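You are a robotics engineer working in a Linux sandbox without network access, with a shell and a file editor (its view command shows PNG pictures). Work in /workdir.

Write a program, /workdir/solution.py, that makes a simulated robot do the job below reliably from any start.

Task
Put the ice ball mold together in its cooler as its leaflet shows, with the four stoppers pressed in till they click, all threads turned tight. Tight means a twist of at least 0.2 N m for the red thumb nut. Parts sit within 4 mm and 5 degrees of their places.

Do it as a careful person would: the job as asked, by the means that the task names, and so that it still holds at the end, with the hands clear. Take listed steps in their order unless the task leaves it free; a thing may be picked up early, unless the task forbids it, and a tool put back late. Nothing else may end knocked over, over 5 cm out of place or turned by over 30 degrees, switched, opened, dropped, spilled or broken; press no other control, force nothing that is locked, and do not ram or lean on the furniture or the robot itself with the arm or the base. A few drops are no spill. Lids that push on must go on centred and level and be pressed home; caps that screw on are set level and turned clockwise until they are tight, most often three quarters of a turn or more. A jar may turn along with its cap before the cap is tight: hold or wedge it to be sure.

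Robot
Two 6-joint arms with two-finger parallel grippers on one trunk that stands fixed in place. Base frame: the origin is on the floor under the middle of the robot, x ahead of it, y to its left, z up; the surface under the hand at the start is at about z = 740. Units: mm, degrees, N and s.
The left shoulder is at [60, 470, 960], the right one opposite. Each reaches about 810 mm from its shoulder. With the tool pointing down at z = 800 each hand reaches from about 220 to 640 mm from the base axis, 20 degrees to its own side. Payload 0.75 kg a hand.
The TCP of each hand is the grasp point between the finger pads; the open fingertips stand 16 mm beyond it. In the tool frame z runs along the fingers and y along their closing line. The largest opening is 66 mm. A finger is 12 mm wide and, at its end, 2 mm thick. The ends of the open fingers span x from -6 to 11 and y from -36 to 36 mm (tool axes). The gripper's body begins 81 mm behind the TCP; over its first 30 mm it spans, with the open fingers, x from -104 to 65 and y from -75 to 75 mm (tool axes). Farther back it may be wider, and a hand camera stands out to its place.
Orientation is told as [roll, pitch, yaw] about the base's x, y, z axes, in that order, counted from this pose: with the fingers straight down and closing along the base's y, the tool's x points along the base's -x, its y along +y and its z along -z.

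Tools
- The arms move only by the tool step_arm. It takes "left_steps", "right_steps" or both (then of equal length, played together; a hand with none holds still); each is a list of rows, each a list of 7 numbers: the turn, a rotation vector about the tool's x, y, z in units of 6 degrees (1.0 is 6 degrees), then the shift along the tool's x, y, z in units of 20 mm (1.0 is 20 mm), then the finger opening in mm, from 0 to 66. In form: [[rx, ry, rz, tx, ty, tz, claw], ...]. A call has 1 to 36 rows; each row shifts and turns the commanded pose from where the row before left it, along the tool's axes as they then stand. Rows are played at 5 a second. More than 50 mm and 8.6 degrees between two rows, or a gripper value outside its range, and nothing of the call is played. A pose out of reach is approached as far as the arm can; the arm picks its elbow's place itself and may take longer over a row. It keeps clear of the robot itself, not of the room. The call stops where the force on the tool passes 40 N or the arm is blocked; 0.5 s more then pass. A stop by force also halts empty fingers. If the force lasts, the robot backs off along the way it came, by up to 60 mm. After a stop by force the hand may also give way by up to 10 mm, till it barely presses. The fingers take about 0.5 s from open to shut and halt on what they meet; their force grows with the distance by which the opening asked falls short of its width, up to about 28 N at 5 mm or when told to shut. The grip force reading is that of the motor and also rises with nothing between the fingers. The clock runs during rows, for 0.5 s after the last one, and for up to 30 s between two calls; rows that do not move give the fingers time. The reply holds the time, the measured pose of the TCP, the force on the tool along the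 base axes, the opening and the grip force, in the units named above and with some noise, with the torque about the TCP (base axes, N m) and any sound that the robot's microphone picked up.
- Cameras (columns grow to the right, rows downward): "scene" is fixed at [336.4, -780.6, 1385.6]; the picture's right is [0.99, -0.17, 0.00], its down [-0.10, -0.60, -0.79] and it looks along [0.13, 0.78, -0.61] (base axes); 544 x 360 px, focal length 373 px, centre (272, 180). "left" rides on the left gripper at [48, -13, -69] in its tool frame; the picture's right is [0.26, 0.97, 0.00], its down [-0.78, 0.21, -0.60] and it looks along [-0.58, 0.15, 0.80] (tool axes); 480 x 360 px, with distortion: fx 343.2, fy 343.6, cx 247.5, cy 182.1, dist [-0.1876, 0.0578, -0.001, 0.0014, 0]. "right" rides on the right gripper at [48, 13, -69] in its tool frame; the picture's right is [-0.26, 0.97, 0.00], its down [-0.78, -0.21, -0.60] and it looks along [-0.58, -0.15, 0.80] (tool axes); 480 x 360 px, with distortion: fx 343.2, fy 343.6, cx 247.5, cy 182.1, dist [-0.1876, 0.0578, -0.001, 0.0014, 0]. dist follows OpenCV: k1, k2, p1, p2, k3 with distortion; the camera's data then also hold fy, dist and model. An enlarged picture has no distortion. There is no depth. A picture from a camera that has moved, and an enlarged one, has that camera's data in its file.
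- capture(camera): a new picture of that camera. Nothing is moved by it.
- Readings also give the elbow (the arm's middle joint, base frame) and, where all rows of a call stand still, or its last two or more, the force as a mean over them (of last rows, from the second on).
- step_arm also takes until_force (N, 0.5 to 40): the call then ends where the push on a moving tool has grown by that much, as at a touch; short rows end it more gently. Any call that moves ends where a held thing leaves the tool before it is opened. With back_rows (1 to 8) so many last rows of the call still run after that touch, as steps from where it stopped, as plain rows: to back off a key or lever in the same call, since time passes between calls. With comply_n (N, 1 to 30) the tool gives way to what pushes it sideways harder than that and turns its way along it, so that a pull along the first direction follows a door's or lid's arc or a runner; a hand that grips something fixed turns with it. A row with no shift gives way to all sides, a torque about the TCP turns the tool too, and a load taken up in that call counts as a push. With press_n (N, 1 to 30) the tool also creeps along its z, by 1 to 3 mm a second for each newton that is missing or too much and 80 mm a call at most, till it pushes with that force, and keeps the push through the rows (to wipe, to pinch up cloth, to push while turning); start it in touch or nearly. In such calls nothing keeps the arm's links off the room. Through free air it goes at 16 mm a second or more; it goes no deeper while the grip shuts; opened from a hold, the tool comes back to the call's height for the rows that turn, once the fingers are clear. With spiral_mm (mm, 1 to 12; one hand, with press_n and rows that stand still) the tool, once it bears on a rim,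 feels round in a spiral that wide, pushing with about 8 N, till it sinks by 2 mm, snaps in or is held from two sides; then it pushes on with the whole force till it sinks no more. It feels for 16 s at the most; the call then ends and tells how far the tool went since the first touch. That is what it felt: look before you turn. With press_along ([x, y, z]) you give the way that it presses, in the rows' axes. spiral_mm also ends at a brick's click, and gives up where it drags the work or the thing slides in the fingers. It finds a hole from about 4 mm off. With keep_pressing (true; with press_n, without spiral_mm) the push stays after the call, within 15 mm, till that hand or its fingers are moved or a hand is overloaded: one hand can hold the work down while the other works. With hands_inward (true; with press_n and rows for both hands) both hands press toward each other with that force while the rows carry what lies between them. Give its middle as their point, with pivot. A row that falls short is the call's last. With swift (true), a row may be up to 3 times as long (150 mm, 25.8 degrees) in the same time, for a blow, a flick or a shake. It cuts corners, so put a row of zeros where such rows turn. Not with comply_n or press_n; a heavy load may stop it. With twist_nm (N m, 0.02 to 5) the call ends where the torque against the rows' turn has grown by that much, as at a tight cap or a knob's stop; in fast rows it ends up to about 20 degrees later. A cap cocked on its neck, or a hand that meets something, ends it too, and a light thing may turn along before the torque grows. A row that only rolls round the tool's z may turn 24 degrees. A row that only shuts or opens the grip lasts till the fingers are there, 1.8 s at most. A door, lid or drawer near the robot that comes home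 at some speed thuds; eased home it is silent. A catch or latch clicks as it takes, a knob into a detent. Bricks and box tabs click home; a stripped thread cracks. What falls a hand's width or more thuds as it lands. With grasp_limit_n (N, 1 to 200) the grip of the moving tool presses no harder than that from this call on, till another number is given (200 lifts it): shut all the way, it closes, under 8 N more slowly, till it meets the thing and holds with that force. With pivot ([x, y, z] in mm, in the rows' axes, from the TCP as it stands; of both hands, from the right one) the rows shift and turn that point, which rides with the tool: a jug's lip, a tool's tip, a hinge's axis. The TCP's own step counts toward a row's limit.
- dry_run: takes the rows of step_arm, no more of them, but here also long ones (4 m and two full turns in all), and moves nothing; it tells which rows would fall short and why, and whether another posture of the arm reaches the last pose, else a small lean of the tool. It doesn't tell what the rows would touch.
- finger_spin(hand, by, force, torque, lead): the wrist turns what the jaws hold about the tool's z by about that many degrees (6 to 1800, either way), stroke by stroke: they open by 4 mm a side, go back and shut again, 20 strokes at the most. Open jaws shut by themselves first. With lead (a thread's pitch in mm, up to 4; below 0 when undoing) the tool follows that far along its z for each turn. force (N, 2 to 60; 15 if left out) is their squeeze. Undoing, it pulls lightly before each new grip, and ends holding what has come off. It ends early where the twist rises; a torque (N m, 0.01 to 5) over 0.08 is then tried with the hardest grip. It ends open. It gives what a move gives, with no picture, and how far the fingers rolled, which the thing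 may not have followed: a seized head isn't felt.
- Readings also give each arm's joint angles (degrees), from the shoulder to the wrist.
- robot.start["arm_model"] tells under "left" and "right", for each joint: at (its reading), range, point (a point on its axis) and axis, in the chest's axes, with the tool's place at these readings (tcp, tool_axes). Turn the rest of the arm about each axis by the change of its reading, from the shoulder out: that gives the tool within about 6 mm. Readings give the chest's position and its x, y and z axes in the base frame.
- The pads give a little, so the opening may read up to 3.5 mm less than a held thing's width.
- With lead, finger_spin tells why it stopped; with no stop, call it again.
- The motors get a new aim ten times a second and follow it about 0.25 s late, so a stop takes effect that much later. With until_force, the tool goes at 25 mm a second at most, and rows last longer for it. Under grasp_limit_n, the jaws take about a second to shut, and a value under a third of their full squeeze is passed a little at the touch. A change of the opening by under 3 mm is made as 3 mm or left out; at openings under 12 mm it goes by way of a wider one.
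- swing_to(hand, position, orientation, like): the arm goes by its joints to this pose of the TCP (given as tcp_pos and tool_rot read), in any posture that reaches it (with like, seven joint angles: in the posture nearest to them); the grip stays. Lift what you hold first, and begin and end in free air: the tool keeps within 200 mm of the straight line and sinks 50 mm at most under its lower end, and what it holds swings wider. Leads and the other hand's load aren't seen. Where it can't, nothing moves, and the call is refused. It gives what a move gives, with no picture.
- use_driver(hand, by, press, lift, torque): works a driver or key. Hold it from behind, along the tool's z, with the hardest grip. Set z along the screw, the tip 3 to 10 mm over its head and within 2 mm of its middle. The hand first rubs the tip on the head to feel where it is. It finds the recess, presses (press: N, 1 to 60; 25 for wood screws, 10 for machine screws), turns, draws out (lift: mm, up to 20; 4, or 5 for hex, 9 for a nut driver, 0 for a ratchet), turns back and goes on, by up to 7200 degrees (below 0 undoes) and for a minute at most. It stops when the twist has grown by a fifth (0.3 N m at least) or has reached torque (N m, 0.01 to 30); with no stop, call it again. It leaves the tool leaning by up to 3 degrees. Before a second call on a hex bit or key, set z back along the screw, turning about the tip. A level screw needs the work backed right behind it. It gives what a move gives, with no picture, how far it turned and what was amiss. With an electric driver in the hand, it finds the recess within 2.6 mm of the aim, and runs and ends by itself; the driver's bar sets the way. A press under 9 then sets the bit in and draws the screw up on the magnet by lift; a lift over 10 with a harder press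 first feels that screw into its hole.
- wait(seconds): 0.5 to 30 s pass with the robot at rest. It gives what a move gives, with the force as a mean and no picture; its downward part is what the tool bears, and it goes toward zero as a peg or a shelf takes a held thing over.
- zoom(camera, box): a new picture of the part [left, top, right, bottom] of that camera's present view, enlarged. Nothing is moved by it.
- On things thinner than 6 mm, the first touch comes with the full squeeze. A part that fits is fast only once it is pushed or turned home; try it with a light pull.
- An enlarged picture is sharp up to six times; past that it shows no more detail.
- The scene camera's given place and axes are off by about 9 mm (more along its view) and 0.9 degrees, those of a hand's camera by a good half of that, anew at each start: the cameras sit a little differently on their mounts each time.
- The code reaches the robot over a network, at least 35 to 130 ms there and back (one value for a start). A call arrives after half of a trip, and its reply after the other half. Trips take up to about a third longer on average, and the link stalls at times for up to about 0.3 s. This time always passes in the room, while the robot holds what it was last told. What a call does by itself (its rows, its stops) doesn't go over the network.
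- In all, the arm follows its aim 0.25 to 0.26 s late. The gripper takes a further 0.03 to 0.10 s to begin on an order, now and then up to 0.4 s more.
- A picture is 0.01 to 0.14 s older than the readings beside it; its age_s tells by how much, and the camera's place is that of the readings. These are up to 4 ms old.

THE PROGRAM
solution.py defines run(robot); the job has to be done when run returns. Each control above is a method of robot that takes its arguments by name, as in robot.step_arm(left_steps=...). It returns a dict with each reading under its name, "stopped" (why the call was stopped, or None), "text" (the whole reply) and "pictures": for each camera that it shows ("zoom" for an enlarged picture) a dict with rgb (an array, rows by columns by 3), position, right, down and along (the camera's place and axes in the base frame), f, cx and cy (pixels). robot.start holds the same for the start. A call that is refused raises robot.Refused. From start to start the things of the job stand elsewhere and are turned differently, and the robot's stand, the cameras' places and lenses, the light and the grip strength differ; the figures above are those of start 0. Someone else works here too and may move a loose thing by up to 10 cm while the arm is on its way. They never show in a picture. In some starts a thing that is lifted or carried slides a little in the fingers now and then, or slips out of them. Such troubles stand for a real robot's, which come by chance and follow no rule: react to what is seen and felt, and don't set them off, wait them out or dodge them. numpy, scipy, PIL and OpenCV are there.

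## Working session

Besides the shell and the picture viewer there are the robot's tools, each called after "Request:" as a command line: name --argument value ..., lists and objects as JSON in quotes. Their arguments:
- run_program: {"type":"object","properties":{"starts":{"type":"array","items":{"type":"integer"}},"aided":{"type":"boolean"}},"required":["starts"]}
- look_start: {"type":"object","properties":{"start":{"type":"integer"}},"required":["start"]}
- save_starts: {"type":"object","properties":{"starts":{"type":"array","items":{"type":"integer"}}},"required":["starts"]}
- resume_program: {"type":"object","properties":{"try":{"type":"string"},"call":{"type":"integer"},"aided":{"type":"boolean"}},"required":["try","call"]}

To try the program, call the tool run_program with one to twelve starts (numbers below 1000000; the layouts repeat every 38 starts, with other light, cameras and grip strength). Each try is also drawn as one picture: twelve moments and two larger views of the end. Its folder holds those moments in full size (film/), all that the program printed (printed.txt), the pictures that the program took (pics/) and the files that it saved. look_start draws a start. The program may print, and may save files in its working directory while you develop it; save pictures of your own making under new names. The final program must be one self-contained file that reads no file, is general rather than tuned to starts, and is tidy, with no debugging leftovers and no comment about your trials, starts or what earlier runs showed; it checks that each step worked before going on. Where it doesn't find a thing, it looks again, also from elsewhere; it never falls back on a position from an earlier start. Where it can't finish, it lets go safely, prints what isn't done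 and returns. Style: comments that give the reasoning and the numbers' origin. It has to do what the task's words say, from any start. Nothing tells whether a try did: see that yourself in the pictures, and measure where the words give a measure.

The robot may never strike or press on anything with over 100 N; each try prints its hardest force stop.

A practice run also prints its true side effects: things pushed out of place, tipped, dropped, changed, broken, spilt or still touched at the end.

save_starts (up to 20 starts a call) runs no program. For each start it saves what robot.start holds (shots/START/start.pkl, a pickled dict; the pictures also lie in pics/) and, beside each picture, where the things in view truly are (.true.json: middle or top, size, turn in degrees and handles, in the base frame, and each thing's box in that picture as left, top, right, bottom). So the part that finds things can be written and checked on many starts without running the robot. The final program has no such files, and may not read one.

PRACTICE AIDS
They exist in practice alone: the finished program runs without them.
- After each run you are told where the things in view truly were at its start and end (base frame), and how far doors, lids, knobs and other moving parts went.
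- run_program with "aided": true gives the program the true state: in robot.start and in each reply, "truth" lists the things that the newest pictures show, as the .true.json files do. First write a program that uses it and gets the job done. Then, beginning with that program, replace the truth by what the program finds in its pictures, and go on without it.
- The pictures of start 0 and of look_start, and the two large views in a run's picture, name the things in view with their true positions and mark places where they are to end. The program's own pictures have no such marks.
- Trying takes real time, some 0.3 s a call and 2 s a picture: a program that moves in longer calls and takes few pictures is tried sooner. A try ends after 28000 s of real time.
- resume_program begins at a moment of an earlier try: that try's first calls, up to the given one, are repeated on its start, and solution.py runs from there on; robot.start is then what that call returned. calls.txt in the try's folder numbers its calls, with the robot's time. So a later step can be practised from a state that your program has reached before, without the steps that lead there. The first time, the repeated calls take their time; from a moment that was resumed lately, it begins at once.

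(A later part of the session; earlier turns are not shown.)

```bash
cd /workdir/dev && cat src/50_world.py
```

```text
# ----------------------------------------------------------------------------
# What is where. The hands lie several degrees off their readings, while the
# parts fit to under a millimetre. So one Kalman filter estimates the arms'
# errors together with the poses of all things, and every picture feeds it.
# ----------------------------------------------------------------------------

# An arm's errors, as standard deviations in mm and degrees. Holding both stands' x and the
# left one's y at their given values pins the frame down.
ARM_ERRORS = np.array([[0, 7, 5, 0.5, 0.5, 1.5],          # the stand's pose
                       [0, 1, 1, 3, 2, 2.5],              # the joints' zeros
                       [0, 0.06, 0.06, 0.5, 0.5, 0],      # bending for each N m of weight
                       [6, 3, 8, 0.7, 0.7, 0.5],          # the camera on its mount
                       [0.3, 0.3, 0.3, 0.08, 0.08, 0.08]])  # the rest, which changes with posture
MOUNT, REST = 3, 4

# How a part may shift between the pads, and the cooler under a touch.
SLIDE = np.array([1.5, 0.3, 1.5, 1.5, 4.0, 1.0])
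NUDGE = np.array([0.7, 0.7, 0.0, 0.0, 0.0, 0.4])


def nominal_mount(hand):
    s = SIDE[hand]
    along = unit(np.array([-0.5765, 0.153 * s, 0.8026]))
    down = unit(np.cross(along, (0.2563 * s, 0.9666, 0)))
    return frame(np.cross(down, along), down, along, (48.4, -12.3 * s, -70.0))


def look_alikes(kind):
    """The turns that leave a kind's outline much the same, although it then lies differently."""
    return [np.eye(4)] + [rot_z(90)] * (kind in SQUARE_PARTS)


class Thing:
    """One part. `pose` is None until it is found, and in the tool's axes while it is held."""

    def __init__(self, kind, slot):
        self.kind, self.shape, self.slot = kind, kind.shape, slot
        self.pose = self.holder = None
        self.seated = self.covered = self.seen = False
        self.may_have_tipped = kind in SMALL_PARTS
        self.misses = 0

    def __repr__(self):
        return self.kind.name

    @property
    def lost(self):
        return self.pose is None or (self.misses >= 3 and not (self.seated or self.holder))


class World:
    """The estimates and their joint covariance. Methods that return a pose and a matrix give
    with the latter the pose's step for a change of the estimates."""

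    def __init__(self):
        self.joints, self.gap, self.failed_grasps = {}, {}, []
        self.forget()

    def forget(self):
        self.errors = {hand: np.zeros_like(ARM_ERRORS) for hand in SIDE}
        self.slots = dict(zip(SIDE, np.arange(2 * ARM_ERRORS.size).reshape(2, -1, 6)))
        kinds = [kind for kind, count in KIT.items() for _ in range(count)]
        self.things = [Thing(kind, 2 * ARM_ERRORS.size + 6 * k + np.arange(6))
                       for k, kind in enumerate(kinds)]
        self.cov = np.diag(np.r_[ARM_ERRORS.ravel(), ARM_ERRORS.ravel(), np.zeros(6 * len(kinds))] ** 2)
        self.cov[1, 1] = 0
        self.front = self.rear = self.left_end = self.right_end = None

    def save(self):
        return ({hand: errors.copy() for hand, errors in self.errors.items()}, self.cov.copy(),
                dict(self.joints), [dict(vars(thing)) for thing in self.things])

    def restore(self, saved):
        errors, cov, joints, things = saved
        self.errors = {hand: errors[hand].copy() for hand in SIDE}
        self.cov, self.joints = cov.copy(), dict(joints)
        for thing, fields in zip(self.things, things):
            vars(thing).update(fields)

    def all(self, *kinds):
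        return [thing for thing in self.things if thing.kind in kinds]

    def known(self):
        return [thing for thing in self.things if thing.pose is not None]

    def missing(self, kind, point):
        """The lost thing of a kind that is likeliest to turn up at a point, or None."""
        return min((thing for thing in self.all(kind) if thing.lost),
                   key=lambda thing: 200 if thing.pose is None else norm(thing.pose[:3, 3] - point),
                   default=None)

    def within_reach(self, point):
        """On the table, and not so far back as the leaflet's drawings of the parts."""
        spans = WORKSPACE if self.rear is None else (
            (self.front - 10, self.rear + 45), (self.right_end - 120, self.left_end + 120))
        return all(low < value < high for value, (low, high) in zip(point, spans))

    def stack(self):
        """The cooler and all that is seated in it."""
        return self.all(COOLER) + [thing for thing in self.things if thing.seated]

    def covers(self, thing, point):
        """Whether a point lies over a thing's footprint."""
        return thing.kind.body.radius_of(apply(inv(self.where(thing)), point)) < thing.kind.radius

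    def ground(self, point):
        return TABLE + BOARD * np.any([self.covers(board, point) for board in self.all(*BOARDS)], axis=0)

    def room(self, points, apart_from):
        """How near some points come to the things and the furniture, up to 20 mm."""
        x, y, z = (points - UP * TABLE).T
        if self.rear is None:
            # Before the first look, the tallest part could be anywhere.
            nearest = min(20, z.min() - BOARD - HOOD.shape.height - 10)
        else:
            # The leaflet leans back behind the kit, and other people's things lie to its right.
            leaflet = np.maximum(self.rear + 0.4 * z - x, z - 250)
            clutter = np.maximum(y - self.right_end, z - 70)
            nearest = min(20, z.min(), x.min() - TRUNK_FRONT, leaflet.min(), clutter.min())
        return self.room_from_things(points, apart_from, nearest)

    def room_from_things(self, points, apart_from, nearest):
        low, high = points.min(axis=0), points.max(axis=0)
        for thing in self.known():
            T = self.where(thing)
            middle = apply(T, thing.shape.middle)
            at_least = norm(middle - np.clip(middle, low, high)) - thing.shape.reach
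            if thing not in apart_from and at_least < nearest:
                near = points[np.square(points - middle).sum(axis=1) < (thing.shape.reach + 20) ** 2]
                nearest = thing.shape.distance(apply(inv(T), near)).min(initial=nearest)
        return nearest

    def first_hit(self, start, direction):
        """Where a ray that leads downward first meets the table or a thing."""
        lost = [thing for thing in self.things if thing.lost or thing.holder]
        for z in np.arange(min(start[2], TABLE + 170), TABLE, -2.0):
            point = start + direction * (z - start[2]) / direction[2]
            if self.room_from_things(point[None], lost, 2) < 1:
                return point
        return start + direction * (TABLE - start[2]) / direction[2]

    def room_from_hand(self, points, hand):
        """The same for a hand, less the 30 mm at which the robot begins to steer clear by itself."""
        local = apply(inv(self.tool(hand)), points[::3])
        if norm(local, axis=1).min() > 280:
            return 20
        return min(norm(local - np.clip(local, skin.min(axis=0), skin.max(axis=0)), axis=1).min()
                   for skin in (finger_skin(WIDE_OPEN, 1), finger_skin(WIDE_OPEN, -1), *HAND_BODY)) - 30

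    # -- the model

    def tool_model(self, hand, q):
        stand, zeros, bending, _, rest = self.errors[hand]
        torques = weight_torques(q, *forward(hand, q))
        T, J = forward(hand, q + zeros + bending * torques)
        T = nudged(nudged(pose(SHOULDER[hand]), stand) @ pose(-SHOULDER[hand]) @ T, rest)
        D = np.zeros((6, len(self.cov)))
        D[:, self.slots[hand].ravel()] = np.hstack(
            [carried(T[:3, 3] - SHOULDER[hand]), J, J * torques, np.zeros((6, 6)), np.eye(6)])
        return T, D

    def tool(self, hand):
        return self.tool_model(hand, self.joints[hand])[0]

    def joints_for(self, hand, T):
        """The joint readings at which the tool truly has this pose."""
        stand, zeros, bending, _, rest = self.errors[hand]
        T = pose(SHOULDER[hand]) @ inv(nudged(pose(SHOULDER[hand]), stand)) @ nudged(T, -rest)
        q = inverse(hand, T) - zeros
        return q - bending * weight_torques(q, *forward(hand, q))

    def mount(self, hand):
        return nudged(nominal_mount(hand), self.errors[hand][MOUNT])

    def _riding(self, hand, local, slot):
        T, D = self.tool_model(hand, self.joints[hand])
        D = carried(T[:3, :3] @ local[:3, 3]) @ D
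        D[:, slot] = turned(T)
        return T @ local, D

    def camera_model(self, hand):
        return self._riding(hand, self.mount(hand), self.slots[hand][MOUNT])

    def thing_model(self, thing):
        if thing.holder:
            return self._riding(thing.holder, thing.pose, thing.slot)
        return thing.pose, np.eye(6, len(self.cov), thing.slot[0])

    def where(self, thing):
        return self.thing_model(thing)[0] if thing.holder else thing.pose

    def middle(self, thing):
        return apply(self.where(thing), thing.shape.middle)

    # -- what makes the estimates less sure

    def note(self, hand, q):
        """Takes new joint readings. The unexplained rest fades over some 15 degrees of travel."""
        travel = np.abs(q - self.joints.get(hand, q)).max()
        self.joints[hand] = q
        kept, slot = np.exp(-travel / 15 - 0.03 * (travel > 0.1)), self.slots[hand][REST]
        self.errors[hand][REST] *= kept
        self.cov[slot] *= kept
        self.cov[:, slot] *= kept
        self.cov[slot, slot] += (1 - kept ** 2) * ARM_ERRORS[REST] ** 2

    def put(self, thing, T, doubt, holder=None):
        """Forgets what was known of a thing's pose for this one, with these standard deviations."""
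        thing.pose, thing.holder, thing.misses = T, holder, 0
        self.cov[thing.slot] = self.cov[:, thing.slot] = 0
        self.shake([thing], doubt)

    def shake(self, things, doubt):
        """Allows that these things have moved as one, about the first of them or the pads."""
        centre = PADS if things[0].holder else things[0].pose[:3, 3]
        G = np.zeros((len(self.cov), 6))
        for thing in things:
            G[thing.slot] = carried(thing.pose[:3, 3] - centre) * doubt
        self.cov += G @ G.T

    def jostle(self, scale=1.0):
        """Allows for a touch: the cooler slides on the table, the carrier in the cooler, and
        each part a little in its seat."""
        stack = self.stack()
        self.shake(stack, scale * NUDGE)
        if stack[2:]:
            self.shake(stack[2:], NUDGE)
        for thing in stack[3:]:
            self.shake([thing], 0.3 * NUDGE)

    # -- what makes them surer

    def absorb(self, sighting, D, spread):
        self._update(sighting.step, sighting.information, D, spread)

    def assume(self, thing, T, doubt, on=None):
        """Takes a pose that a thing must have, on the table or on another, as if it were measured."""
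        D, H = self.thing_model(thing)[1], np.diag(1 / np.square(doubt))
        if on:
            D = D - carried(T[:3, 3] - on.pose[:3, 3]) @ self.thing_model(on)[1]
        spread = D @ self.cov @ D.T + 1e-6 * np.eye(6)
        step = np.linalg.solve(np.linalg.inv(spread) + H, H @ difference(T, thing.pose))
        self._update(step, H, D, spread)

    def _update(self, step, H, D, spread):
        """The Kalman update, in a form that allows for directions that a picture can't tell."""
        shared = self.cov @ D.T
        change = shared @ np.linalg.solve(spread, step)
        self.cov -= shared @ np.linalg.solve(np.eye(6) + H @ spread, H) @ shared.T
        self.cov = (self.cov + self.cov.T) / 2
        for hand, slots in self.slots.items():
            self.errors[hand] += change[slots]
        for thing in self.known():
            thing.pose = nudged(thing.pose, change[thing.slot])

    def find_fingers(self, hand, pictures):
        """Ties a camera to its open fingertips, which alone stay sharp in the mean of some pictures.

        The camera is least sure along its own view, so the fit starts from several distances.
        """
        view = View(dict(pictures[0], rgb=np.mean([picture["rgb"] for picture in pictures], axis=0)))
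        fingers, mount = FingerEdges(self.gap[hand]), self.mount(hand)
        D = np.zeros((6, len(self.cov)))
        D[:, self.slots[hand][MOUNT]] = -turned(inv(mount)) @ carried(-mount[:3, 3])
        spread = D @ self.cov @ D.T + np.diag([0.05, 0.05, 0.1, 0.15, 0.2, 0.1]) ** 2
        best = max((Sighting(view, fingers, "black", raised(inv(mount), farther), spread, first_reach=16)
                    for farther in range(-28, 29, 4)), key=lambda sighting: sighting.support)
        best.step = difference(best.pose, inv(mount))
        self.absorb(best, D, spread)


class Glance:
    """Brings the world up to date with one picture of a hand's camera."""

    def __init__(self, world, hand, picture):
        self.world, self.hand, self.view = world, hand, View(picture)
        self.joints = dict(world.joints)
        self.recall()
        for other in SIDE:
            T, gap = inv(self.camera) @ world.tool(other), round(world.gap[other])
            body = () if other == hand else HAND_BODY
            for skin in (finger_skin(gap, 1), finger_skin(gap, -1)) + body:
                self.view.blank(self.view.clear, apply(T, skin),
                                self.view.f * (0.012 if other == hand else 0.005))
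        for thing in world.things:
            thing.seen = False

    def recall(self):
        """Sets the world's arms as they stood for this picture."""
        for hand, q in self.joints.items():
            self.world.note(hand, q)
        self.camera, self.camera_D = self.world.camera_model(self.hand)

    def sight(self, thing, within=np.inf):
        """Fits a thing near its estimate; returns what World.absorb takes."""
        world, back = self.world, inv(self.camera)
        T, D = world.thing_model(thing)
        D = turned(back) @ (D - carried(T[:3, 3] - self.camera[:3, 3]) @ self.camera_D)
        middle = apply(back @ T, thing.shape.middle)
        # An outline that is off all round, by the model or by glare, misleads about the
        # distance and the tilt: the more so, the smaller the thing.
        off = 0.1 + 0.2 * norm(middle) / self.view.f
        floor = np.diag([off] * 3 + [1.5 * off / thing.kind.radius / RAD] * 3) ** 2
        floor[:3, :3] += np.outer(middle, middle) * (off / thing.kind.radius) ** 2
        to_origin = carried((back @ T)[:3, 3] - middle)
        spread = D @ world.cov @ D.T + to_origin @ floor @ to_origin.T
        others = []
        for other in world.known():
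            U = back @ world.where(other)
            centre = apply(U, other.shape.middle)
            if (other is not thing and other.kind not in BOARDS
                    and norm(np.cross(centre, unit(middle))) < other.shape.reach + thing.shape.reach):
                others.append((other.shape, inv(U)))
        sighting = Sighting(self.view, thing.shape, thing.kind.colour, back @ T, spread, others, within)
        return sighting, D, spread

    def accept(self, thing, found):
        self.world.absorb(*found)
        self.camera, self.camera_D = self.world.camera_model(self.hand)
        thing.seen, thing.misses = True, 0

    def grid(self, xs, ys, z):
        """The pixels that show a level grid of points."""
        back = inv(self.camera)
        return self.view.project(apply(back, UP * z) + xs[:, None, None] * back[:3, 0]
                                 + ys[:, None] * back[:3, 1])

    def size_of(self, kind, point):
        """The radius in pixels of such a thing at that point."""
        return self.view.f * kind.radius / norm(point - self.camera[:3, 3])

    def in_frame(self, thing):
        middle = apply(inv(self.camera), self.world.middle(thing))
        edge = self.view.size / 2 + 1.3 * self.view.f * thing.shape.reach / max(middle[2], 1)
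        return middle[2] > 0 and (abs(self.view.project(middle) - self.view.size / 2) < edge).all()

    def may_show(self, thing):
        return (thing.kind in PARTS and not thing.covered and self.in_frame(thing)
                and self.size_of(thing.kind, self.world.middle(thing)) > 13)

    def track(self, thing):
        """Refines a known thing. One that is well in view but not found there earns a miss.

        Returns whether it was found, or None if the picture can't tell.
        """
        if not self.may_show(thing):
            return None
        found = self.sight(thing)
        sighting = found[0]
        if sighting.credible and (not thing.lost or (sighting.ample and sighting.support > 0.7)):
            self.accept(thing, found)
            return True
        if sighting.ample:
            thing.misses += 3 if sighting.fill < 0.2 and sighting.support < 0.45 else 1
            return False
        return None

    def recover(self, thing):
        """Allows for more and more of a shift, and for a swing about the pads, to see a thing again."""
        world, before = self.world, self.world.save()
        group = world.stack() if thing.kind is COOLER else [thing]
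        swings = [(angle, 1.5) for angle in (7, -7, 14, -14, 21, -21) if thing.holder]
        best = (0.65, before)
        for angle, scale in [(0, 2), (0, 5)] + swings:
            thing.pose, thing.misses = pose(PADS) @ rot_y(angle) @ pose(-PADS) @ thing.pose, 0
            world.shake(group, scale * (SLIDE if thing.holder else 2 * NUDGE))
            if self.track(thing):
                fit = self.sight(thing)[0]
                if fit.support > best[0] + 0.05 and (not angle or (fit.ample and fit.convincing)):
                    best = (fit.support, world.save())
            world.restore(before)
            self.recall()
        world.restore(best[1])
        self.recall()
        say('   recover', thing, thing.seen, best[0], difference(thing.pose, before[3][world.things.index(thing)]['pose']))
        return thing.seen

    def sightings(self, things):
        found = {thing: self.sight(thing)[0] for thing in things if self.may_show(thing)}
        return {thing: fit for thing, fit in found.items() if fit.share}

    def track_in_turn(self, fits):
        """The surest fits go first: they pin the camera down, so that no other takes a wrong edge."""
        sureness = {thing: fit.support - fit.surprise / 100 + 0.1 * np.log(min(fit.extent, 500))
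                    for thing, fit in fits.items()}
        return [self.track(thing) for thing in sorted(fits, key=sureness.get, reverse=True)]

    def track_all(self):
        fits = self.sightings(self.world.known())
        stack = [fit for thing, fit in fits.items() if thing in self.world.stack()]
        if sum(fit.extent * (-1 if fit.credible else 1) for fit in stack) > 150 and self.follow_stack():
            fits = self.sightings(self.world.known())
        self.track_in_turn(fits)

    def follow_stack(self, shifts=((0, 0, 0),)):
        """Tells whether the cooler has slid with all in it, by about one of some (x, y, yaw)."""
        world = self.world
        stack, before = world.stack(), world.save()

        def explained():
            fits = self.sightings(stack).values()
            return sum(fit.extent * (fit.support - 0.4) for fit in fits if fit.credible)

        best = (1.5 * explained() + 100, before)
        base = best[0]  # dev
        for x, y, yaw in shifts:
            move = nudged(stack[0].pose, np.array([x, y, 0, 0, 0, yaw])) @ inv(stack[0].pose)
            for thing in stack:
                thing.pose = move @ thing.pose
            world.jostle(12)
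            if any(self.track_in_turn(self.sightings(stack))):
                best = max(best, (explained(), world.save()), key=lambda one: one[0])
            world.restore(before)
            self.recall()
        was = stack[0].pose  # dev
        world.restore(best[1])
        self.recall()
        say('   follow', round(base), round(best[0]), difference(stack[0].pose, was))
        return best[1] is not before

    def identify(self, thing, place):
        """Tries the ways that a thing can stand at a place, and keeps the best if it is good."""
        world, kind, tries = self.world, thing.kind, []
        before = world.save()
        doubt = (30, 30, 4, 1.5, 1.5, 15) if kind.period else (30, 30, 4, 7, 7, 15)
        turns = look_alikes(kind)
        if not kind.period:
            # It may lean on a board's edge.
            turns += [rot_z(yaw) @ rot_y(17) for yaw in range(0, 360, 60)]
        bulk = pose(UP * np.mean(kind.levels))
        for T in (place @ bulk @ turn @ inv(bulk) for turn in turns):
            world.put(thing, T, doubt)
            tries.append((T, self.sight(thing, within=6 + kind.radius / 8)))
        T, found = max(tries, key=lambda one: one[1][0].merit() * (1.06 if lean_of(one[0]) < 1 else 1))
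        if found[0].convincing and found[0].share > 0.55:
            world.put(thing, T, doubt)
            self.accept(thing, found)
        else:
            world.restore(before)

    def search(self, *kinds):
        """Looks for lost things that stand on the table or a board, where nothing is known to be."""
        world = self.world
        for kind in (kind for kind in kinds if world.missing(kind, UP)):
            for place in likely_places(self, kind, TABLE if kind is COOLER else TABLE + BOARD):
                point = place[:3, 3]
                thing = world.missing(kind, point)
                taken = any(
                    norm((world.middle(other) - point)[:2]) < 0.7 * (other.kind.radius + kind.radius)
                    or (other.kind.period and world.covers(other, point))
                    for other in world.all(*PARTS) if not other.lost)
                if thing and not (taken or thing.may_have_tipped) and world.within_reach(point):
                    self.identify(thing, place)

    def strays(self, kind):
        """Points, likeliest first, where a kind's colour shows although no known thing has it."""
        world, view, back = self.world, self.view, inv(self.camera)
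        layer = view.clear * view.colours[kind.colour]
        for thing in world.all(*PARTS):
            alike = len({thing.kind.colour, kind.colour} - {"white", "grey"}) == 0
            if (alike or thing.kind.colour == kind.colour) and not thing.lost:
                view.blank(layer, apply(back @ world.where(thing), thing.shape.point[::5]), 4)
        patches = cv2.morphologyEx(np.uint8(layer > 0.4), cv2.MORPH_OPEN, np.ones((3, 3)))
        _, labels, _, centres = cv2.connectedComponentsWithStats(
            cv2.morphologyEx(patches, cv2.MORPH_CLOSE, np.ones((5, 5))))
        found = []
        for amount, pixel in zip(np.bincount(labels.ravel(), layer.ravel())[1:], centres[1:]):
            ray = self.camera[:3, :3] @ unit(np.r_[(pixel - view.centre) / view.f, 1])
            if ray[2] < -0.4:
                far = self.camera[:3, 3] + ray * (TABLE - self.camera[2, 3]) / ray[2]
                share = amount / (np.pi * self.size_of(kind, far) ** 2)
                if 0.12 < share < 5:
                    under = world.first_hit(self.camera[:3, 3], ray)
                    point = under + ray / ray[2] * np.ptp(kind.levels) / 2
                    if world.within_reach(point):
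                        found.append((abs(np.log(share)), point))
        return [point for _, point in sorted(found, key=lambda one: one[0])]
```

```bash
cd /workdir/dev && cat src/90_job.py src/70_survey.py
```

```text
# ----------------------------------------------------------------------------
# The job, in the leaflet's order.
# ----------------------------------------------------------------------------


class Seat:
    """A part's place, counted from the part that it sits on.

    The part has to get past `rims`, so many mm above the place, where it may be `play` mm off
    to the side. The hand lowers it to `stop` mm above the place, but may let go of it `drop` mm
    before that, since it is past the rims by then.
    """

    def __init__(self, kind, under, offset, rims, play, drop=0.0, stop=0.0):
        self.kind, self.under, self.offset = kind, under, offset
        self.rims, self.play, self.drop, self.stop = rims, play, drop, stop
        self.thing = None

    def pose(self):
        """Level, and with x along the rods."""
        return self.under.taken_pose() @ pose(self.offset)

    def miss(self, thing):
        """How far a part lies aside of the place, above it, and turned from it."""
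        step = difference(nearest_twin(self.kind, thing.pose, self.pose()), self.pose())
        return np.array([norm(step[:2]), step[2], norm(step[3:])])

    def holds(self, thing):
        """Well within the task's 4 mm and 5 degrees. Nuts and stoppers get straight when fastened."""
        aside, above, turn = self.miss(thing)
        return aside < 2 + self.play and -5 < above < 2.5 + self.stop and turn < (8 if self.stop else 3.5)

    def taken_pose(self):
        T = self.thing.pose
        if self.under:
            T = nearest_twin(self.kind, T, self.pose())
        return pose(T[:3, 3], UP * heading(T[:, 0]))


def leaflet(cooler):
    """The seats in the order of the leaflet's steps, beginning with the cooler itself."""
    base = Seat(COOLER, None, None, [], 0)
    base.thing = cooler
    pan = Seat(PAN, base, (0, 0, 10), [46], 1.2, 12)
    carrier = Seat(CARRIER, base, (0, 0, 40), [16], 1.2, 5)
    cups = [Seat(CUP, carrier, (sx * MOLD_AT[0], sy * MOLD_AT[1], 1), [5], 0.5, 2.8)
            for sx, sy in product((-1, 1), repeat=2)]
    domes = [Seat(DOME, cup, (0, 0, 29), [7], 0.5, 3.3) for cup in cups]
    plate = Seat(PLATE, carrier, (0, 0, 61), [21], 0.5, 5)
    nuts = [Seat(NUT, carrier, (s * ROD_AT[0], 0, 66.4), [15.6], 0.4, 3, stop=9) for s in (1, -1)]
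    stoppers = [Seat(STOPPER, dome, (0, 0, 36), [9], 0.4, 2.5, stop=4) for dome in domes]
    hood = Seat(HOOD, base, (0, 0, 48), [82, 8], 0.6, 3, stop=3)
    return [base, pan, carrier, *cups, *domes, plate, *nuts, *stoppers, hood]


class Job:
    def __init__(self, robot):
        self.world = World()
        self.arms = [Arm(robot, self.world, hand) for hand in ("right", "left")]
        self.arms[0].other, self.arms[1].other = self.arms[::-1]
        self.seats, self.workplace = [], None
        self.survey = Survey(self.world, self.arms)
        self.planner = Planner(self.world, self.arms)
        self.handler = Handler(self.world, self.arms)
        self.fastener = Fastener(self.world, self.arms, self.handler)

    def look_round(self, _):
        world = self.world
        if not self.seats:
            self.survey.first_look()
            self.seats = leaflet(world.all(COOLER)[0])
        self.survey.find(PARTS, world.all(SOCKET)[2].pose[:3, 3])

    def loose(self, kind):
        """The parts of a kind that are still to be seated, after a search for those that are lost."""
        world = self.world
        lost = world.missing(kind, UP)
        if lost:
            self.survey.find((kind,), (world.all(SOCKET)[2] if lost.pose is None else lost).pose[:3, 3])
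        things = [thing for thing in world.all(kind) if not (thing.lost or thing.seated)]
        if not things:
            raise DeadEnd(f"no {kind} is to be found")
        # Wherever a part lies, the leaflet stands farther back than that.
        world.rear = max([world.rear] + [world.middle(thing)[0] + kind.radius + 10 for thing in things])
        return things

    def pick_up(self, plan):
        arm, cooler = plan.arm, self.seats[0].thing
        say('plan', plan.thing, arm.hand, round(plan.cost, 1), plan.thing.pose[:3, 3], round(lean_of(plan.thing.pose)), 'lean', round(180 - lean_of(plan.start @ plan.hold)), round(180 - lean_of(plan.goal @ plan.hold)), 'to', plan.goal[:3, 3], plan.grip.endwise)
        if min(SIDE[arm.hand] * (T[1, 3] - cooler.pose[1, 3]) for T in (plan.start, plan.goal)) < -70:
            arm.other.park()
        else:
            self.handler.watch(arm.other)
        self.handler.take(plan)
        self.handler.lift(arm)

    def move_aside(self, things, rival=None):
        """Lays one of these down where it is out of the way and easy to take, unless that is much
        harder than a rival Plan. Tells whether it did."""
        plan = self.planner.to_free_spot(things)
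        if not plan or (rival and plan.cost > rival.cost + 5):
            return False
        self.pick_up(plan)
        self.handler.set_down(plan.arm, plan.goal)
        return True

    def fetch_cooler(self, _):
        """Slides the cooler to where both hands reach into it."""
        world, (cooler,) = self.world, self.loose(COOLER)
        for _ in range(4):
            way, obstacles = self.planner.lane()
            obstacles = sorted(obstacles, key=lambda thing: thing.kind.radius)[:1]
            if not (obstacles and self.move_aside(obstacles)):
                break
        plan = way and self.planner.slide(way)
        if not plan:
            raise Setback("the cooler can't be brought nearer")
        arm = plan.arm
        arm.other.park()
        self.handler.take(plan)
        stations = [arm.pose] + [raised(T @ inv(cooler.pose), 0.5) for T in way]
        arm.play([world.joints_for(arm.hand, T) for A, B in zip(stations, stations[1:])
                  for T in between(A, B, 7)], rest=1)
        # Under the drag the soft arm stops about 10 mm short.
        arm.learn(stations[-1])
        arm.glide(stations[-1])
        self.handler.let_go(arm, 50)
        arm.aim_known = False
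        T = nearest_twin(COOLER, cooler.pose, rot_z(90))
        world.put(cooler, pose((*T[:2, 3], TABLE), UP * heading(T[:, 0])), (3, 3, 0.3, 0.1, 0.1, 2))
        arm.view(world.middle(cooler), 350)
        if not self.handler.confirm(arm, cooler):
            cooler.misses = 3
            raise Setback("the cooler hasn't come along")
        self.workplace = cooler.pose
        say('   cooler at', cooler.pose[:3, 3], heading(cooler.pose[:, 0]), 'front', world.front)

    def mend(self, seats):
        """Puts right what has come undone since these seats were filled."""
        cooler = seats[0].thing
        strayed = cooler.lost or norm(difference(cooler.pose, self.workplace)) > 12
        if strayed and self.world.stack() == [cooler]:
            self.fetch_cooler(None)
        # Only the light mold halves can be knocked out, and two clear pictures must agree on it.
        for seat in self.seats:
            if seat.thing and seat.kind in MOLD_HALVES and seat.thing.misses >= 6:
                seat.thing.seated, seat.thing.may_have_tipped = False, True
                seat.thing = None
        for seat in seats:
            if not seat.thing:
                self.fill(seat)

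    def fill(self, seat):
        """Brings a part into a seat. One that lies awkwardly is first laid down in a better way."""
        world, handler, cooler = self.world, self.handler, self.seats[0].thing
        self.mend(self.seats[:self.seats.index(seat)])
        for stage in range(4):
            things = self.loose(seat.kind)
            # What has fallen into the cooler would be in the way of the others.
            things = [thing for thing in things if world.covers(cooler, world.middle(thing))] or things
            if seat.holds(things[0]):
                return self.book(seat, things[0])
            plan = self.planner.to_seat(things, seat)
            if stage == 3 or (plan and plan.cost < 12 + 15 * stage) or not self.move_aside(things, plan):
                break
        if not plan:
            for thing in things:
                thing.misses, thing.may_have_tipped = 3, True
            raise Setback(f"no hand can bring a {seat.kind} to its place")
        arm, thing = plan.arm, plan.thing
        self.pick_up(plan)
        handler.insert(plan, seat)
        handler.let_go(arm)
        world.jostle()
        world.shake([thing], (0, 0, seat.stop / 3, 0, 0, 0))
        seen = handler.compare(arm, thing, seat.pose()[:3, 3])
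        if not seen and arm.view(world.middle(thing), 170 + 1.8 * thing.shape.reach):
            seen = handler.confirm(arm, thing)
        if not seen:
            thing.misses, thing.may_have_tipped = 3, True
        say('   rests', thing.lost, seat.miss(thing))
        if thing.lost or not seat.holds(thing):
            raise Setback(f"the {thing} doesn't sit in its place")
        return self.book(seat, thing)

    def book(self, seat, thing):
        seat.thing, thing.seated, thing.covered = thing, True, seat.kind is PAN
        self.world.assume(thing, nearest_twin(thing.kind, seat.pose(), thing.pose),
                          (0.8, 0.8, 99 if seat.stop else 0.3, 0.3, 0.3, 1), seat.under.thing)

    def free_hands(self):
        """After a setback: lays down what is still held, and opens the fingers clear of all things."""
        for arm in sorted(self.arms, key=lambda one: not one.load):
            if arm.load and arm.load.kind is not COOLER:
                arm.play([], rest=5)
                if arm.gap > 5:
                    self.handler.lift(arm)
                    self.handler.set_down(arm, self.planner.put_aside(arm))
                else:
                    self.handler.give_up_for_lost(arm)
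            if arm.opening < WIDE_OPEN:
                self.handler.let_go(arm)

    def steps(self):
        """What there is to do: for each step its name, its method and what that takes."""
        yield "finding the parts", self.look_round, None
        yield "fetching the cooler", self.fetch_cooler, None
        nuts, stoppers = ([seat for seat in self.seats if seat.kind is kind] for kind in SMALL_PARTS)
        for seat in self.seats[1:]:
            yield f"setting a {seat.kind} in its place", self.fill, seat
            if seat in nuts:
                yield "running a thumb nut down", self.fastener.run_down, seat
            if seat is nuts[-1]:
                yield "tightening the thumb nuts", self.fastener.tighten, nuts
            for one in stoppers if seat is stoppers[-1] else [seat] * (seat.kind is HOOD):
                yield f"pressing a {seat.kind} home", self.fastener.press, one

    def attempt(self, action, subject, tries=9):
        """Does a step, and after a setback frees the hands and begins it anew."""
        for count in range(tries):
            try:
                if count:
                    self.free_hands()
                return action(subject)
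            except Setback as trouble:
                say("SETBACK", trouble)
                if count == tries - 1 or isinstance(trouble, DeadEnd):
                    raise


def run(robot):
    job = Job(robot)
    for name, action, subject in job.steps():
        try:
            job.attempt(action, subject)
        except Setback as trouble:
            print(f"Not done: {name}, and the steps after it: {trouble}.")
            break
    else:
        print("The mold is together and the hood is on the cooler.")
    for arm in job.arms:
        with suppress(Setback):
            job.attempt(lambda one: job.free_hands() or one.park(), arm, tries=3)
# ----------------------------------------------------------------------------
# Finding things.
# ----------------------------------------------------------------------------

# Points of the table, with y counted toward the arm's own side, and the hand's roll for each.
# The rolls differ widely because that tells the joints' errors from the camera's.
FIRST_VIEWS = (((480, 330), 0), ((480, 100), -70), ((420, 200), -150), ((560, 300), -60),
               ((500, -60), 0), ((440, 130), 80), ((480, 300), 150), ((560, 120), 40))
SEARCH_VIEWS = ((560, 350), (400, 350), (560, 150), (380, 120), (600, 520), (380, 540), (640, 0),
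                (300, -20), (680, 300), (290, 300))

# The stoppers' wooden sockets, fixed on the small board: behind its middle, and to the left.
SOCKETS_AT = ((80, 111), (80, 69), (80, 27), (80, -15))


def attitudes(kind):
    """Turns, about 30 degrees apart, for the ways in which a thing may come to lie."""
    if kind.period:
        leans = [np.eye(4)] + [rot_z(way) @ rot_y(22) @ rot_z(-way) for way in range(0, 360, 60)]
        return [lean @ rot_z(yaw) for lean in leans for yaw in range(0, kind.period, 15)]
    return [rot_z(way) @ rot_y(tilt) for tilt in range(0, 181, 30)
            for way in np.linspace(0, 360, int(11.5 * np.sin(tilt * RAD)) + 1, endpoint=False)]


class Survey:
    """Looks over the table with the hands' cameras."""

    def __init__(self, world, arms):
        self.world, self.arms = world, arms

    def first_look(self):
        """Learns the arms' errors and where the parts are."""
        world, shots = self.world, []
        for arm in sorted(self.arms, key=lambda one: -SIDE[one.hand] * one.pose[1, 3]):
            arm.park()
        for distance in (390, 440, 360):
            for arm in self.arms:
                for (x, y), roll in FIRST_VIEWS:
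                    s = SIDE[arm.hand]
                    if arm.view((x, s * y, TABLE), distance, roll=s * roll):
                        shots.append((arm.hand, arm.picture(), dict(world.joints)))
                arm.park()
            joints = dict(world.joints)
            # One early mismatch can spoil all that follows; another order then mends that.
            agreed = any(self._digest(shots[k:] + shots[:k]) > 0.85 for k in (1, 9, 4, 12))
            for hand, q in joints.items():
                world.note(hand, q)
            if agreed:
                return
            world.forget()
        raise Setback("the kit isn't to be made out")

    def _digest(self, shots):
        """Builds the world anew from pictures; returns how well they agree with it (0 to 1)."""
        world, glances, outcomes = self.world, [], {hand: [] for hand in SIDE}
        world.forget()
        for hand in SIDE:
            world.find_fingers(hand, [picture for which, picture, _ in shots if which == hand])
        for hand, picture, joints in shots:
            world.joints = dict(joints)
            glances.append(Glance(world, hand, picture))
        # Parts that have twins come second, once the arms are known well enough to tell them apart.
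        for kinds in (LARGE_PARTS, MOLD_HALVES):
            for glance in glances:
                glance.recall()
                outcomes[glance.hand] += [glance.track(thing) for thing in world.all(*kinds)
                                          if thing.pose is not None]
                glance.search(*kinds)
        for thing in world.all(*SQUARE_PARTS):
            self._tell_way_round(thing, glances)
        if sum(thing.lost for thing in world.all(*LARGE_PARTS, *MOLD_HALVES)) > 1:
            return 0.0
        self._furnish(glances)
        return min(found.count(True) / (found.count(True) + found.count(False) + 1)
                   for found in outcomes.values())

    @staticmethod
    def _tell_way_round(thing, glances):
        """Only a faint tab or thin rods tell a square part's x from its y, so all pictures vote."""
        if thing.lost:
            return
        poses, votes = (thing.pose, thing.pose @ rot_z(90)), np.zeros(2)
        for glance, k in product(glances, (0, 1)):
            glance.recall()
            thing.pose = poses[k]
            votes[k] += max(glance.sight(thing)[0].merit(), 0)
        thing.pose = poses[votes.argmax()]

    def _furnish(self, glances):
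        """Adds the boards under the parts and what stands about, and levels the frame by them."""
        world = self.world
        for glance in glances:
            glance.recall()
        world.front = likely_front(glances, min(thing.pose[0, 3] - thing.kind.radius
                                                for thing in world.known() if not thing.lost))
        for board, kinds in zip(world.all(*BOARDS), (MOLD_HALVES, LARGE_PARTS[1:])):
            parts = [thing for thing in world.all(*kinds) if not thing.lost]
            near = np.mean([thing.pose[:3, 3] for thing in parts], axis=0)
            near[0] += 40 * (board.kind is SMALL_BOARD)   # its third row lies behind these two
            world.put(board, likely_board(glances, board.kind, near, world.front), np.zeros(6))
        for socket, at in zip(world.all(SOCKET), SOCKETS_AT):
            world.put(socket, world.all(SMALL_BOARD)[0].pose @ rot_z(-90) @ pose((*at, BOARD)), np.zeros(6))
        for thing in world.all(*PARTS):
            if not thing.lost:
                grounds = set(world.ground(apply(thing.pose, thing.shape.point)))
                if len(grounds) == 1 and abs(thing.pose[2, 3] - min(grounds)) < 4:
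                    T = pose((*thing.pose[:2, 3], min(grounds)), UP * heading(thing.pose[:, 0]))
                    world.assume(thing, T, (99, 99, 0.4, 0.3, 0.3, 99))
        outlines = np.vstack([apply(thing.pose, thing.shape.point) for thing in world.known()
                              if not thing.lost])
        world.right_end = outlines[:, 1].min() - 15
        world.rear, world.left_end, _ = outlines.max(axis=0) + 15

    def close_ups(self, kind, point):
        """Yields enlarged pictures of a point from two sides, by the nearer hand."""
        arm = min(self.arms, key=lambda one: norm(SHOULDER[one.hand] - point))
        arm.other.give_way(point)
        arm.opening, roll = WIDE_OPEN, np.clip(arm.joints[5], -70, 70)
        for roll in (roll, roll - np.copysign(110, roll)):
            if arm.view(point, 170 + 1.8 * kind.shape.reach, slant=25, roll=roll):
                yield arm.look(point, 40 + 3 * kind.shape.reach)

    def locate(self, thing, point):
        """Looks for a thing near a point, lying in any way."""
        glances = list(self.close_ups(thing.kind, point))
        if len(glances) == 2 and thing.lost:
            self._locate(thing, point, glances)

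    def _locate(self, thing, point, glances):
        world, kind, before = self.world, thing.kind, self.world.save()
        doubt = np.array([15, 15, 12, 12, 12, 12])

        def fit(T, doubt, glances, within=np.inf):
            """The merit of the pose that both pictures make of a guess, that pose, and the world then."""
            world.restore(before)
            world.put(thing, T, doubt)
            for glance, reach in zip(glances, (within, np.inf)):
                glance.recall()
                glance.accept(thing, glance.sight(thing, reach))
            fits = []
            for glance in glances:
                glance.recall()
                fits.append(glance.sight(thing)[0])
            sure = (sum(one.share for one in fits) > 0.7
                    and all(one.convincing or one.share < 0.2 for one in fits))
            say('      try', world.where(thing)[:3, 3], round(lean_of(thing.pose)), round(heading(thing.pose[:, 0])), round(sum(max(one.merit(), 0) for one in fits)), np.array([(f.share, f.support, f.fill) for f in fits]).ravel()) if sure else None
            return sum(max(one.merit(), 0) for one in fits), thing.pose, world.save() if sure else before

        results = []
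        for first, second in (glances, glances[::-1]):
            world.restore(before)
            first.recall()
            seed = min(first.strays(kind), key=lambda one: norm(one - point), default=point)
            coloured = 0 < norm(seed - point) < 20 + kind.radius
            within = 5 + kind.radius / 3 + 15 * (not coloured)
            guesses = [pose(seed if coloured else point) @ turn @ pose(-UP * np.mean(kind.levels))
                       for turn in attitudes(kind)]

            def merit(T):
                world.put(thing, T, doubt)
                return first.sight(thing, within)[0].merit()

            # One picture leaves the distance open, and confuses a pose with its mirror image.
            results += [fit(T, doubt, (first, second), within) for T in sorted(guesses, key=merit)[-6:]]
        # The best one may still lie on the wrong one of two close edges, or be a quarter turn off.
        for _ in range(2):
            T = max(results, key=lambda one: one[0])[1]
            results += [fit(nudged(T, step) @ turn, doubt / 3, glances)
                        for step in 3 * np.vstack([np.eye(6), -np.eye(6)]) for turn in look_alikes(kind)]
        world.restore(max(results, key=lambda one: one[0] * (one[2] is not before))[2])
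        say('   locate', thing, point, 'not there' if thing.lost else (world.middle(thing), round(lean_of(thing.pose))))

    def scan(self, arm, kinds, tried):
        """Looks for lost things from where the arm is, then closely at each patch of their colour."""
        world, glance = self.world, arm.look()
        glance.search(*(kind for kind in kinds if kind not in SMALL_PARTS))
        for kind, point in [(kind, point) for kind in kinds if world.missing(kind, UP)
                            for point in glance.strays(kind)[:KIT[kind] + 1]]:
            known = any(norm(world.middle(one) - point) <= 10 for one in world.all(kind) if not one.lost)
            again = sum(other is kind and norm(place - point) < 15 for other, place in tried)
            if world.missing(kind, point) and again < 2 and not known:
                tried.append((kind, point))
                self.locate(world.missing(kind, point), point)

    def find(self, kinds, near):
        """Looks from one place after another, beginning near a point, until none of these is lost."""
        views = [(arm, np.array([x, SIDE[arm.hand] * y, TABLE]), roll)
                 for roll in (0, 90) for arm in self.arms for x, y in SEARCH_VIEWS]
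        arm, tried = min(self.arms, key=lambda one: norm(SHOULDER[one.hand] - near)), []
        for arm, point, roll in ([(arm, near, roll) for roll in (None, 70, -70)]
                                 + sorted(views, key=lambda view: norm(view[1] - near) + 2 * view[2])):
            sizes = [kind.radius for kind in kinds if self.world.missing(kind, near)]
            if not sizes:
                return
            arm.other.give_way(point)
            arm.opening = WIDE_OPEN
            if arm.view(point, 300 + max(sizes), roll=roll):
                self.scan(arm, kinds, tried)
```

```bash
cd /workdir/dev && export OMP_NUM_THREADS=1 OPENBLAS_NUM_THREADS=1; cat multi.py | head -40; python3 multi.py 47:327:155-162
```

```text
# multi.py RUN:START:CALLS ... : as show.py, over several starts
from show import *
opt=dict(a.split('=') for a in sys.argv if '=' in a); ims=[]; k=float(opt.get('k',1))
for a in [a for a in sys.argv[1:] if '=' not in a]:
    r,s,c=a.split(':')
    for f in files(r,s,c.split(',')):
        w,h,p=load(f); g=Glance(w,h,p); g.track_all()
        im=cv2.resize(p['rgb'],None,fx=k,fy=k) if opt.get('raw') else overlay(g,p['rgb'],k); cv2.putText(im,s+':'+f[-8:-4]+h[0],(3,14),0,.5,(255,255,0)); ims.append(im)
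sheet(ims,int(opt.get('c',min(len(ims),4 if k<=1 else 2))))
```

View /workdir/dev/v/a.png

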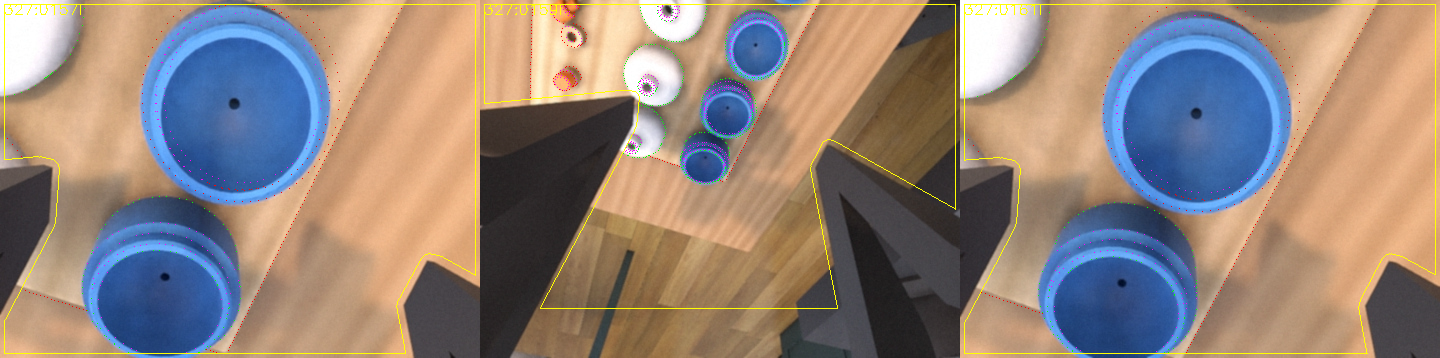

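```bash
cd /workdir/dev && ls ../runs | tail -15; d=$(ls -d ../runs/047*327*); ls $d $d/ck | head -40; grep -v "^ " $d/printed.txt | head -5; sed -n 150,165p $d/calls.txt | cut -c1-200; cat show.py | head -40
```

```text
044_start284
045_start259
046_start259
047_start305
047_start312
047_start316
047_start319
047_start322
047_start323
047_start325
047_start327
047_start328
047_start329
047_start330
047_start332
../runs/047_start327:
calls.txt
ck
film
film.png
g
log.txt
moves.pkl
pics
printed.txt
solution.py

../runs/047_start327/ck:
0000.pkl
0068.pkl
0086.pkl
0122.pkl
0154.pkl
Setback("the cup isn't where it was") setting a cup in its place
150 276.4 s step_arm
151 278.0 s step_arm
152 279.4 s step_arm
153 279.4 s zoom
154 279.6 s zoom
155 285.6 s step_arm
156 292.5 s step_arm
157 292.5 s zoom
158 295.2 s step_arm
159 295.3 s zoom
160 299.0 s step_arm
161 299.1 s zoom
162 301.8 s step_arm
163 301.8 s zoom
164 305.6 s step_arm
165 305.6 s zoom
# show.py RUN START [calls... | a-b] : replays pictures with the current code and draws the estimates
import sys,glob; from lib import *; from util import *
def load(f):
    b,h,p=pickle.load(open(f,'rb')); p['rgb']=cv2.imdecode(p['rgb'],1); w=pickle.loads(b); w.cov=w.cov.astype(float); w.__dict__.setdefault('rear',None); return w,h,p
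def files(run,start,sel=()):
    fs=sorted(glob.glob('/workdir/runs/%03d_start%s/g/*.pkl'%(int(run),start))); n=lambda f:int(f[-8:-4]); out=[]
    for s in sel:
        a,_,b=s.partition('-'); out+=[f for f in fs if int(a)<=n(f)<=int(b or a)]
    return out if sel else fs
if __name__=='__main__':
    opt=dict(a.split('=') for a in sys.argv if '=' in a); A=[a for a in sys.argv if '=' not in a]; ims=[]; k=float(opt.get('k',1))
    for f in files(A[1],A[2],A[3:]):
        w,h,p=load(f); g=Glance(w,h,p)
        if opt.get('v'): print(f[-8:-4])
        if not opt.get('pre'): g.track_all()
        if opt.get('s'): g.search(*PARTS)
        im=cv2.resize(p['rgb'],None,fx=k,fy=k,interpolation=cv2.INTER_CUBIC) if opt.get('raw') else overlay(g,p['rgb'],k); cv2.putText(im,f[-8:-4]+h[0],(3,14),0,.5,(255,255,0)); ims.append(im)
    sheet(ims,int(opt.get('c',min(len(ims),4 if k<=1 else 2))))
def rectify(g,rgb,T,xr,zr,k=20):
    """picture laid on the plane through T's z axis that faces the camera; grid every mm (ticks)"""
    eye=apply(inv(T),g.camera[:3,3]); side=unit(np.cross(UP,eye)); xs=np.arange(xr[0],xr[1],1/k); zs=np.arange(zr[1],zr[0],-1/k)
    P=xs[None,:,None]*side+zs[:,None,None]*UP; im=View.sample(rgb,g.view.project(apply(inv(g.camera)@T,P)),cv2.INTER_CUBIC).copy()
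    for x in range(int(xr[0]),int(xr[1])+1):
        for z in range(int(zr[0]),int(zr[1])+1):
            cv2.circle(im,(int((x-xr[0])*k),int((zr[1]-z)*k)),2 if x%5==0 and z%5==0 else 0,(0,0,255) if x or z else (0,0,0),-1)
    return im,90-np.arccos(unit(eye)[2])/RAD
```

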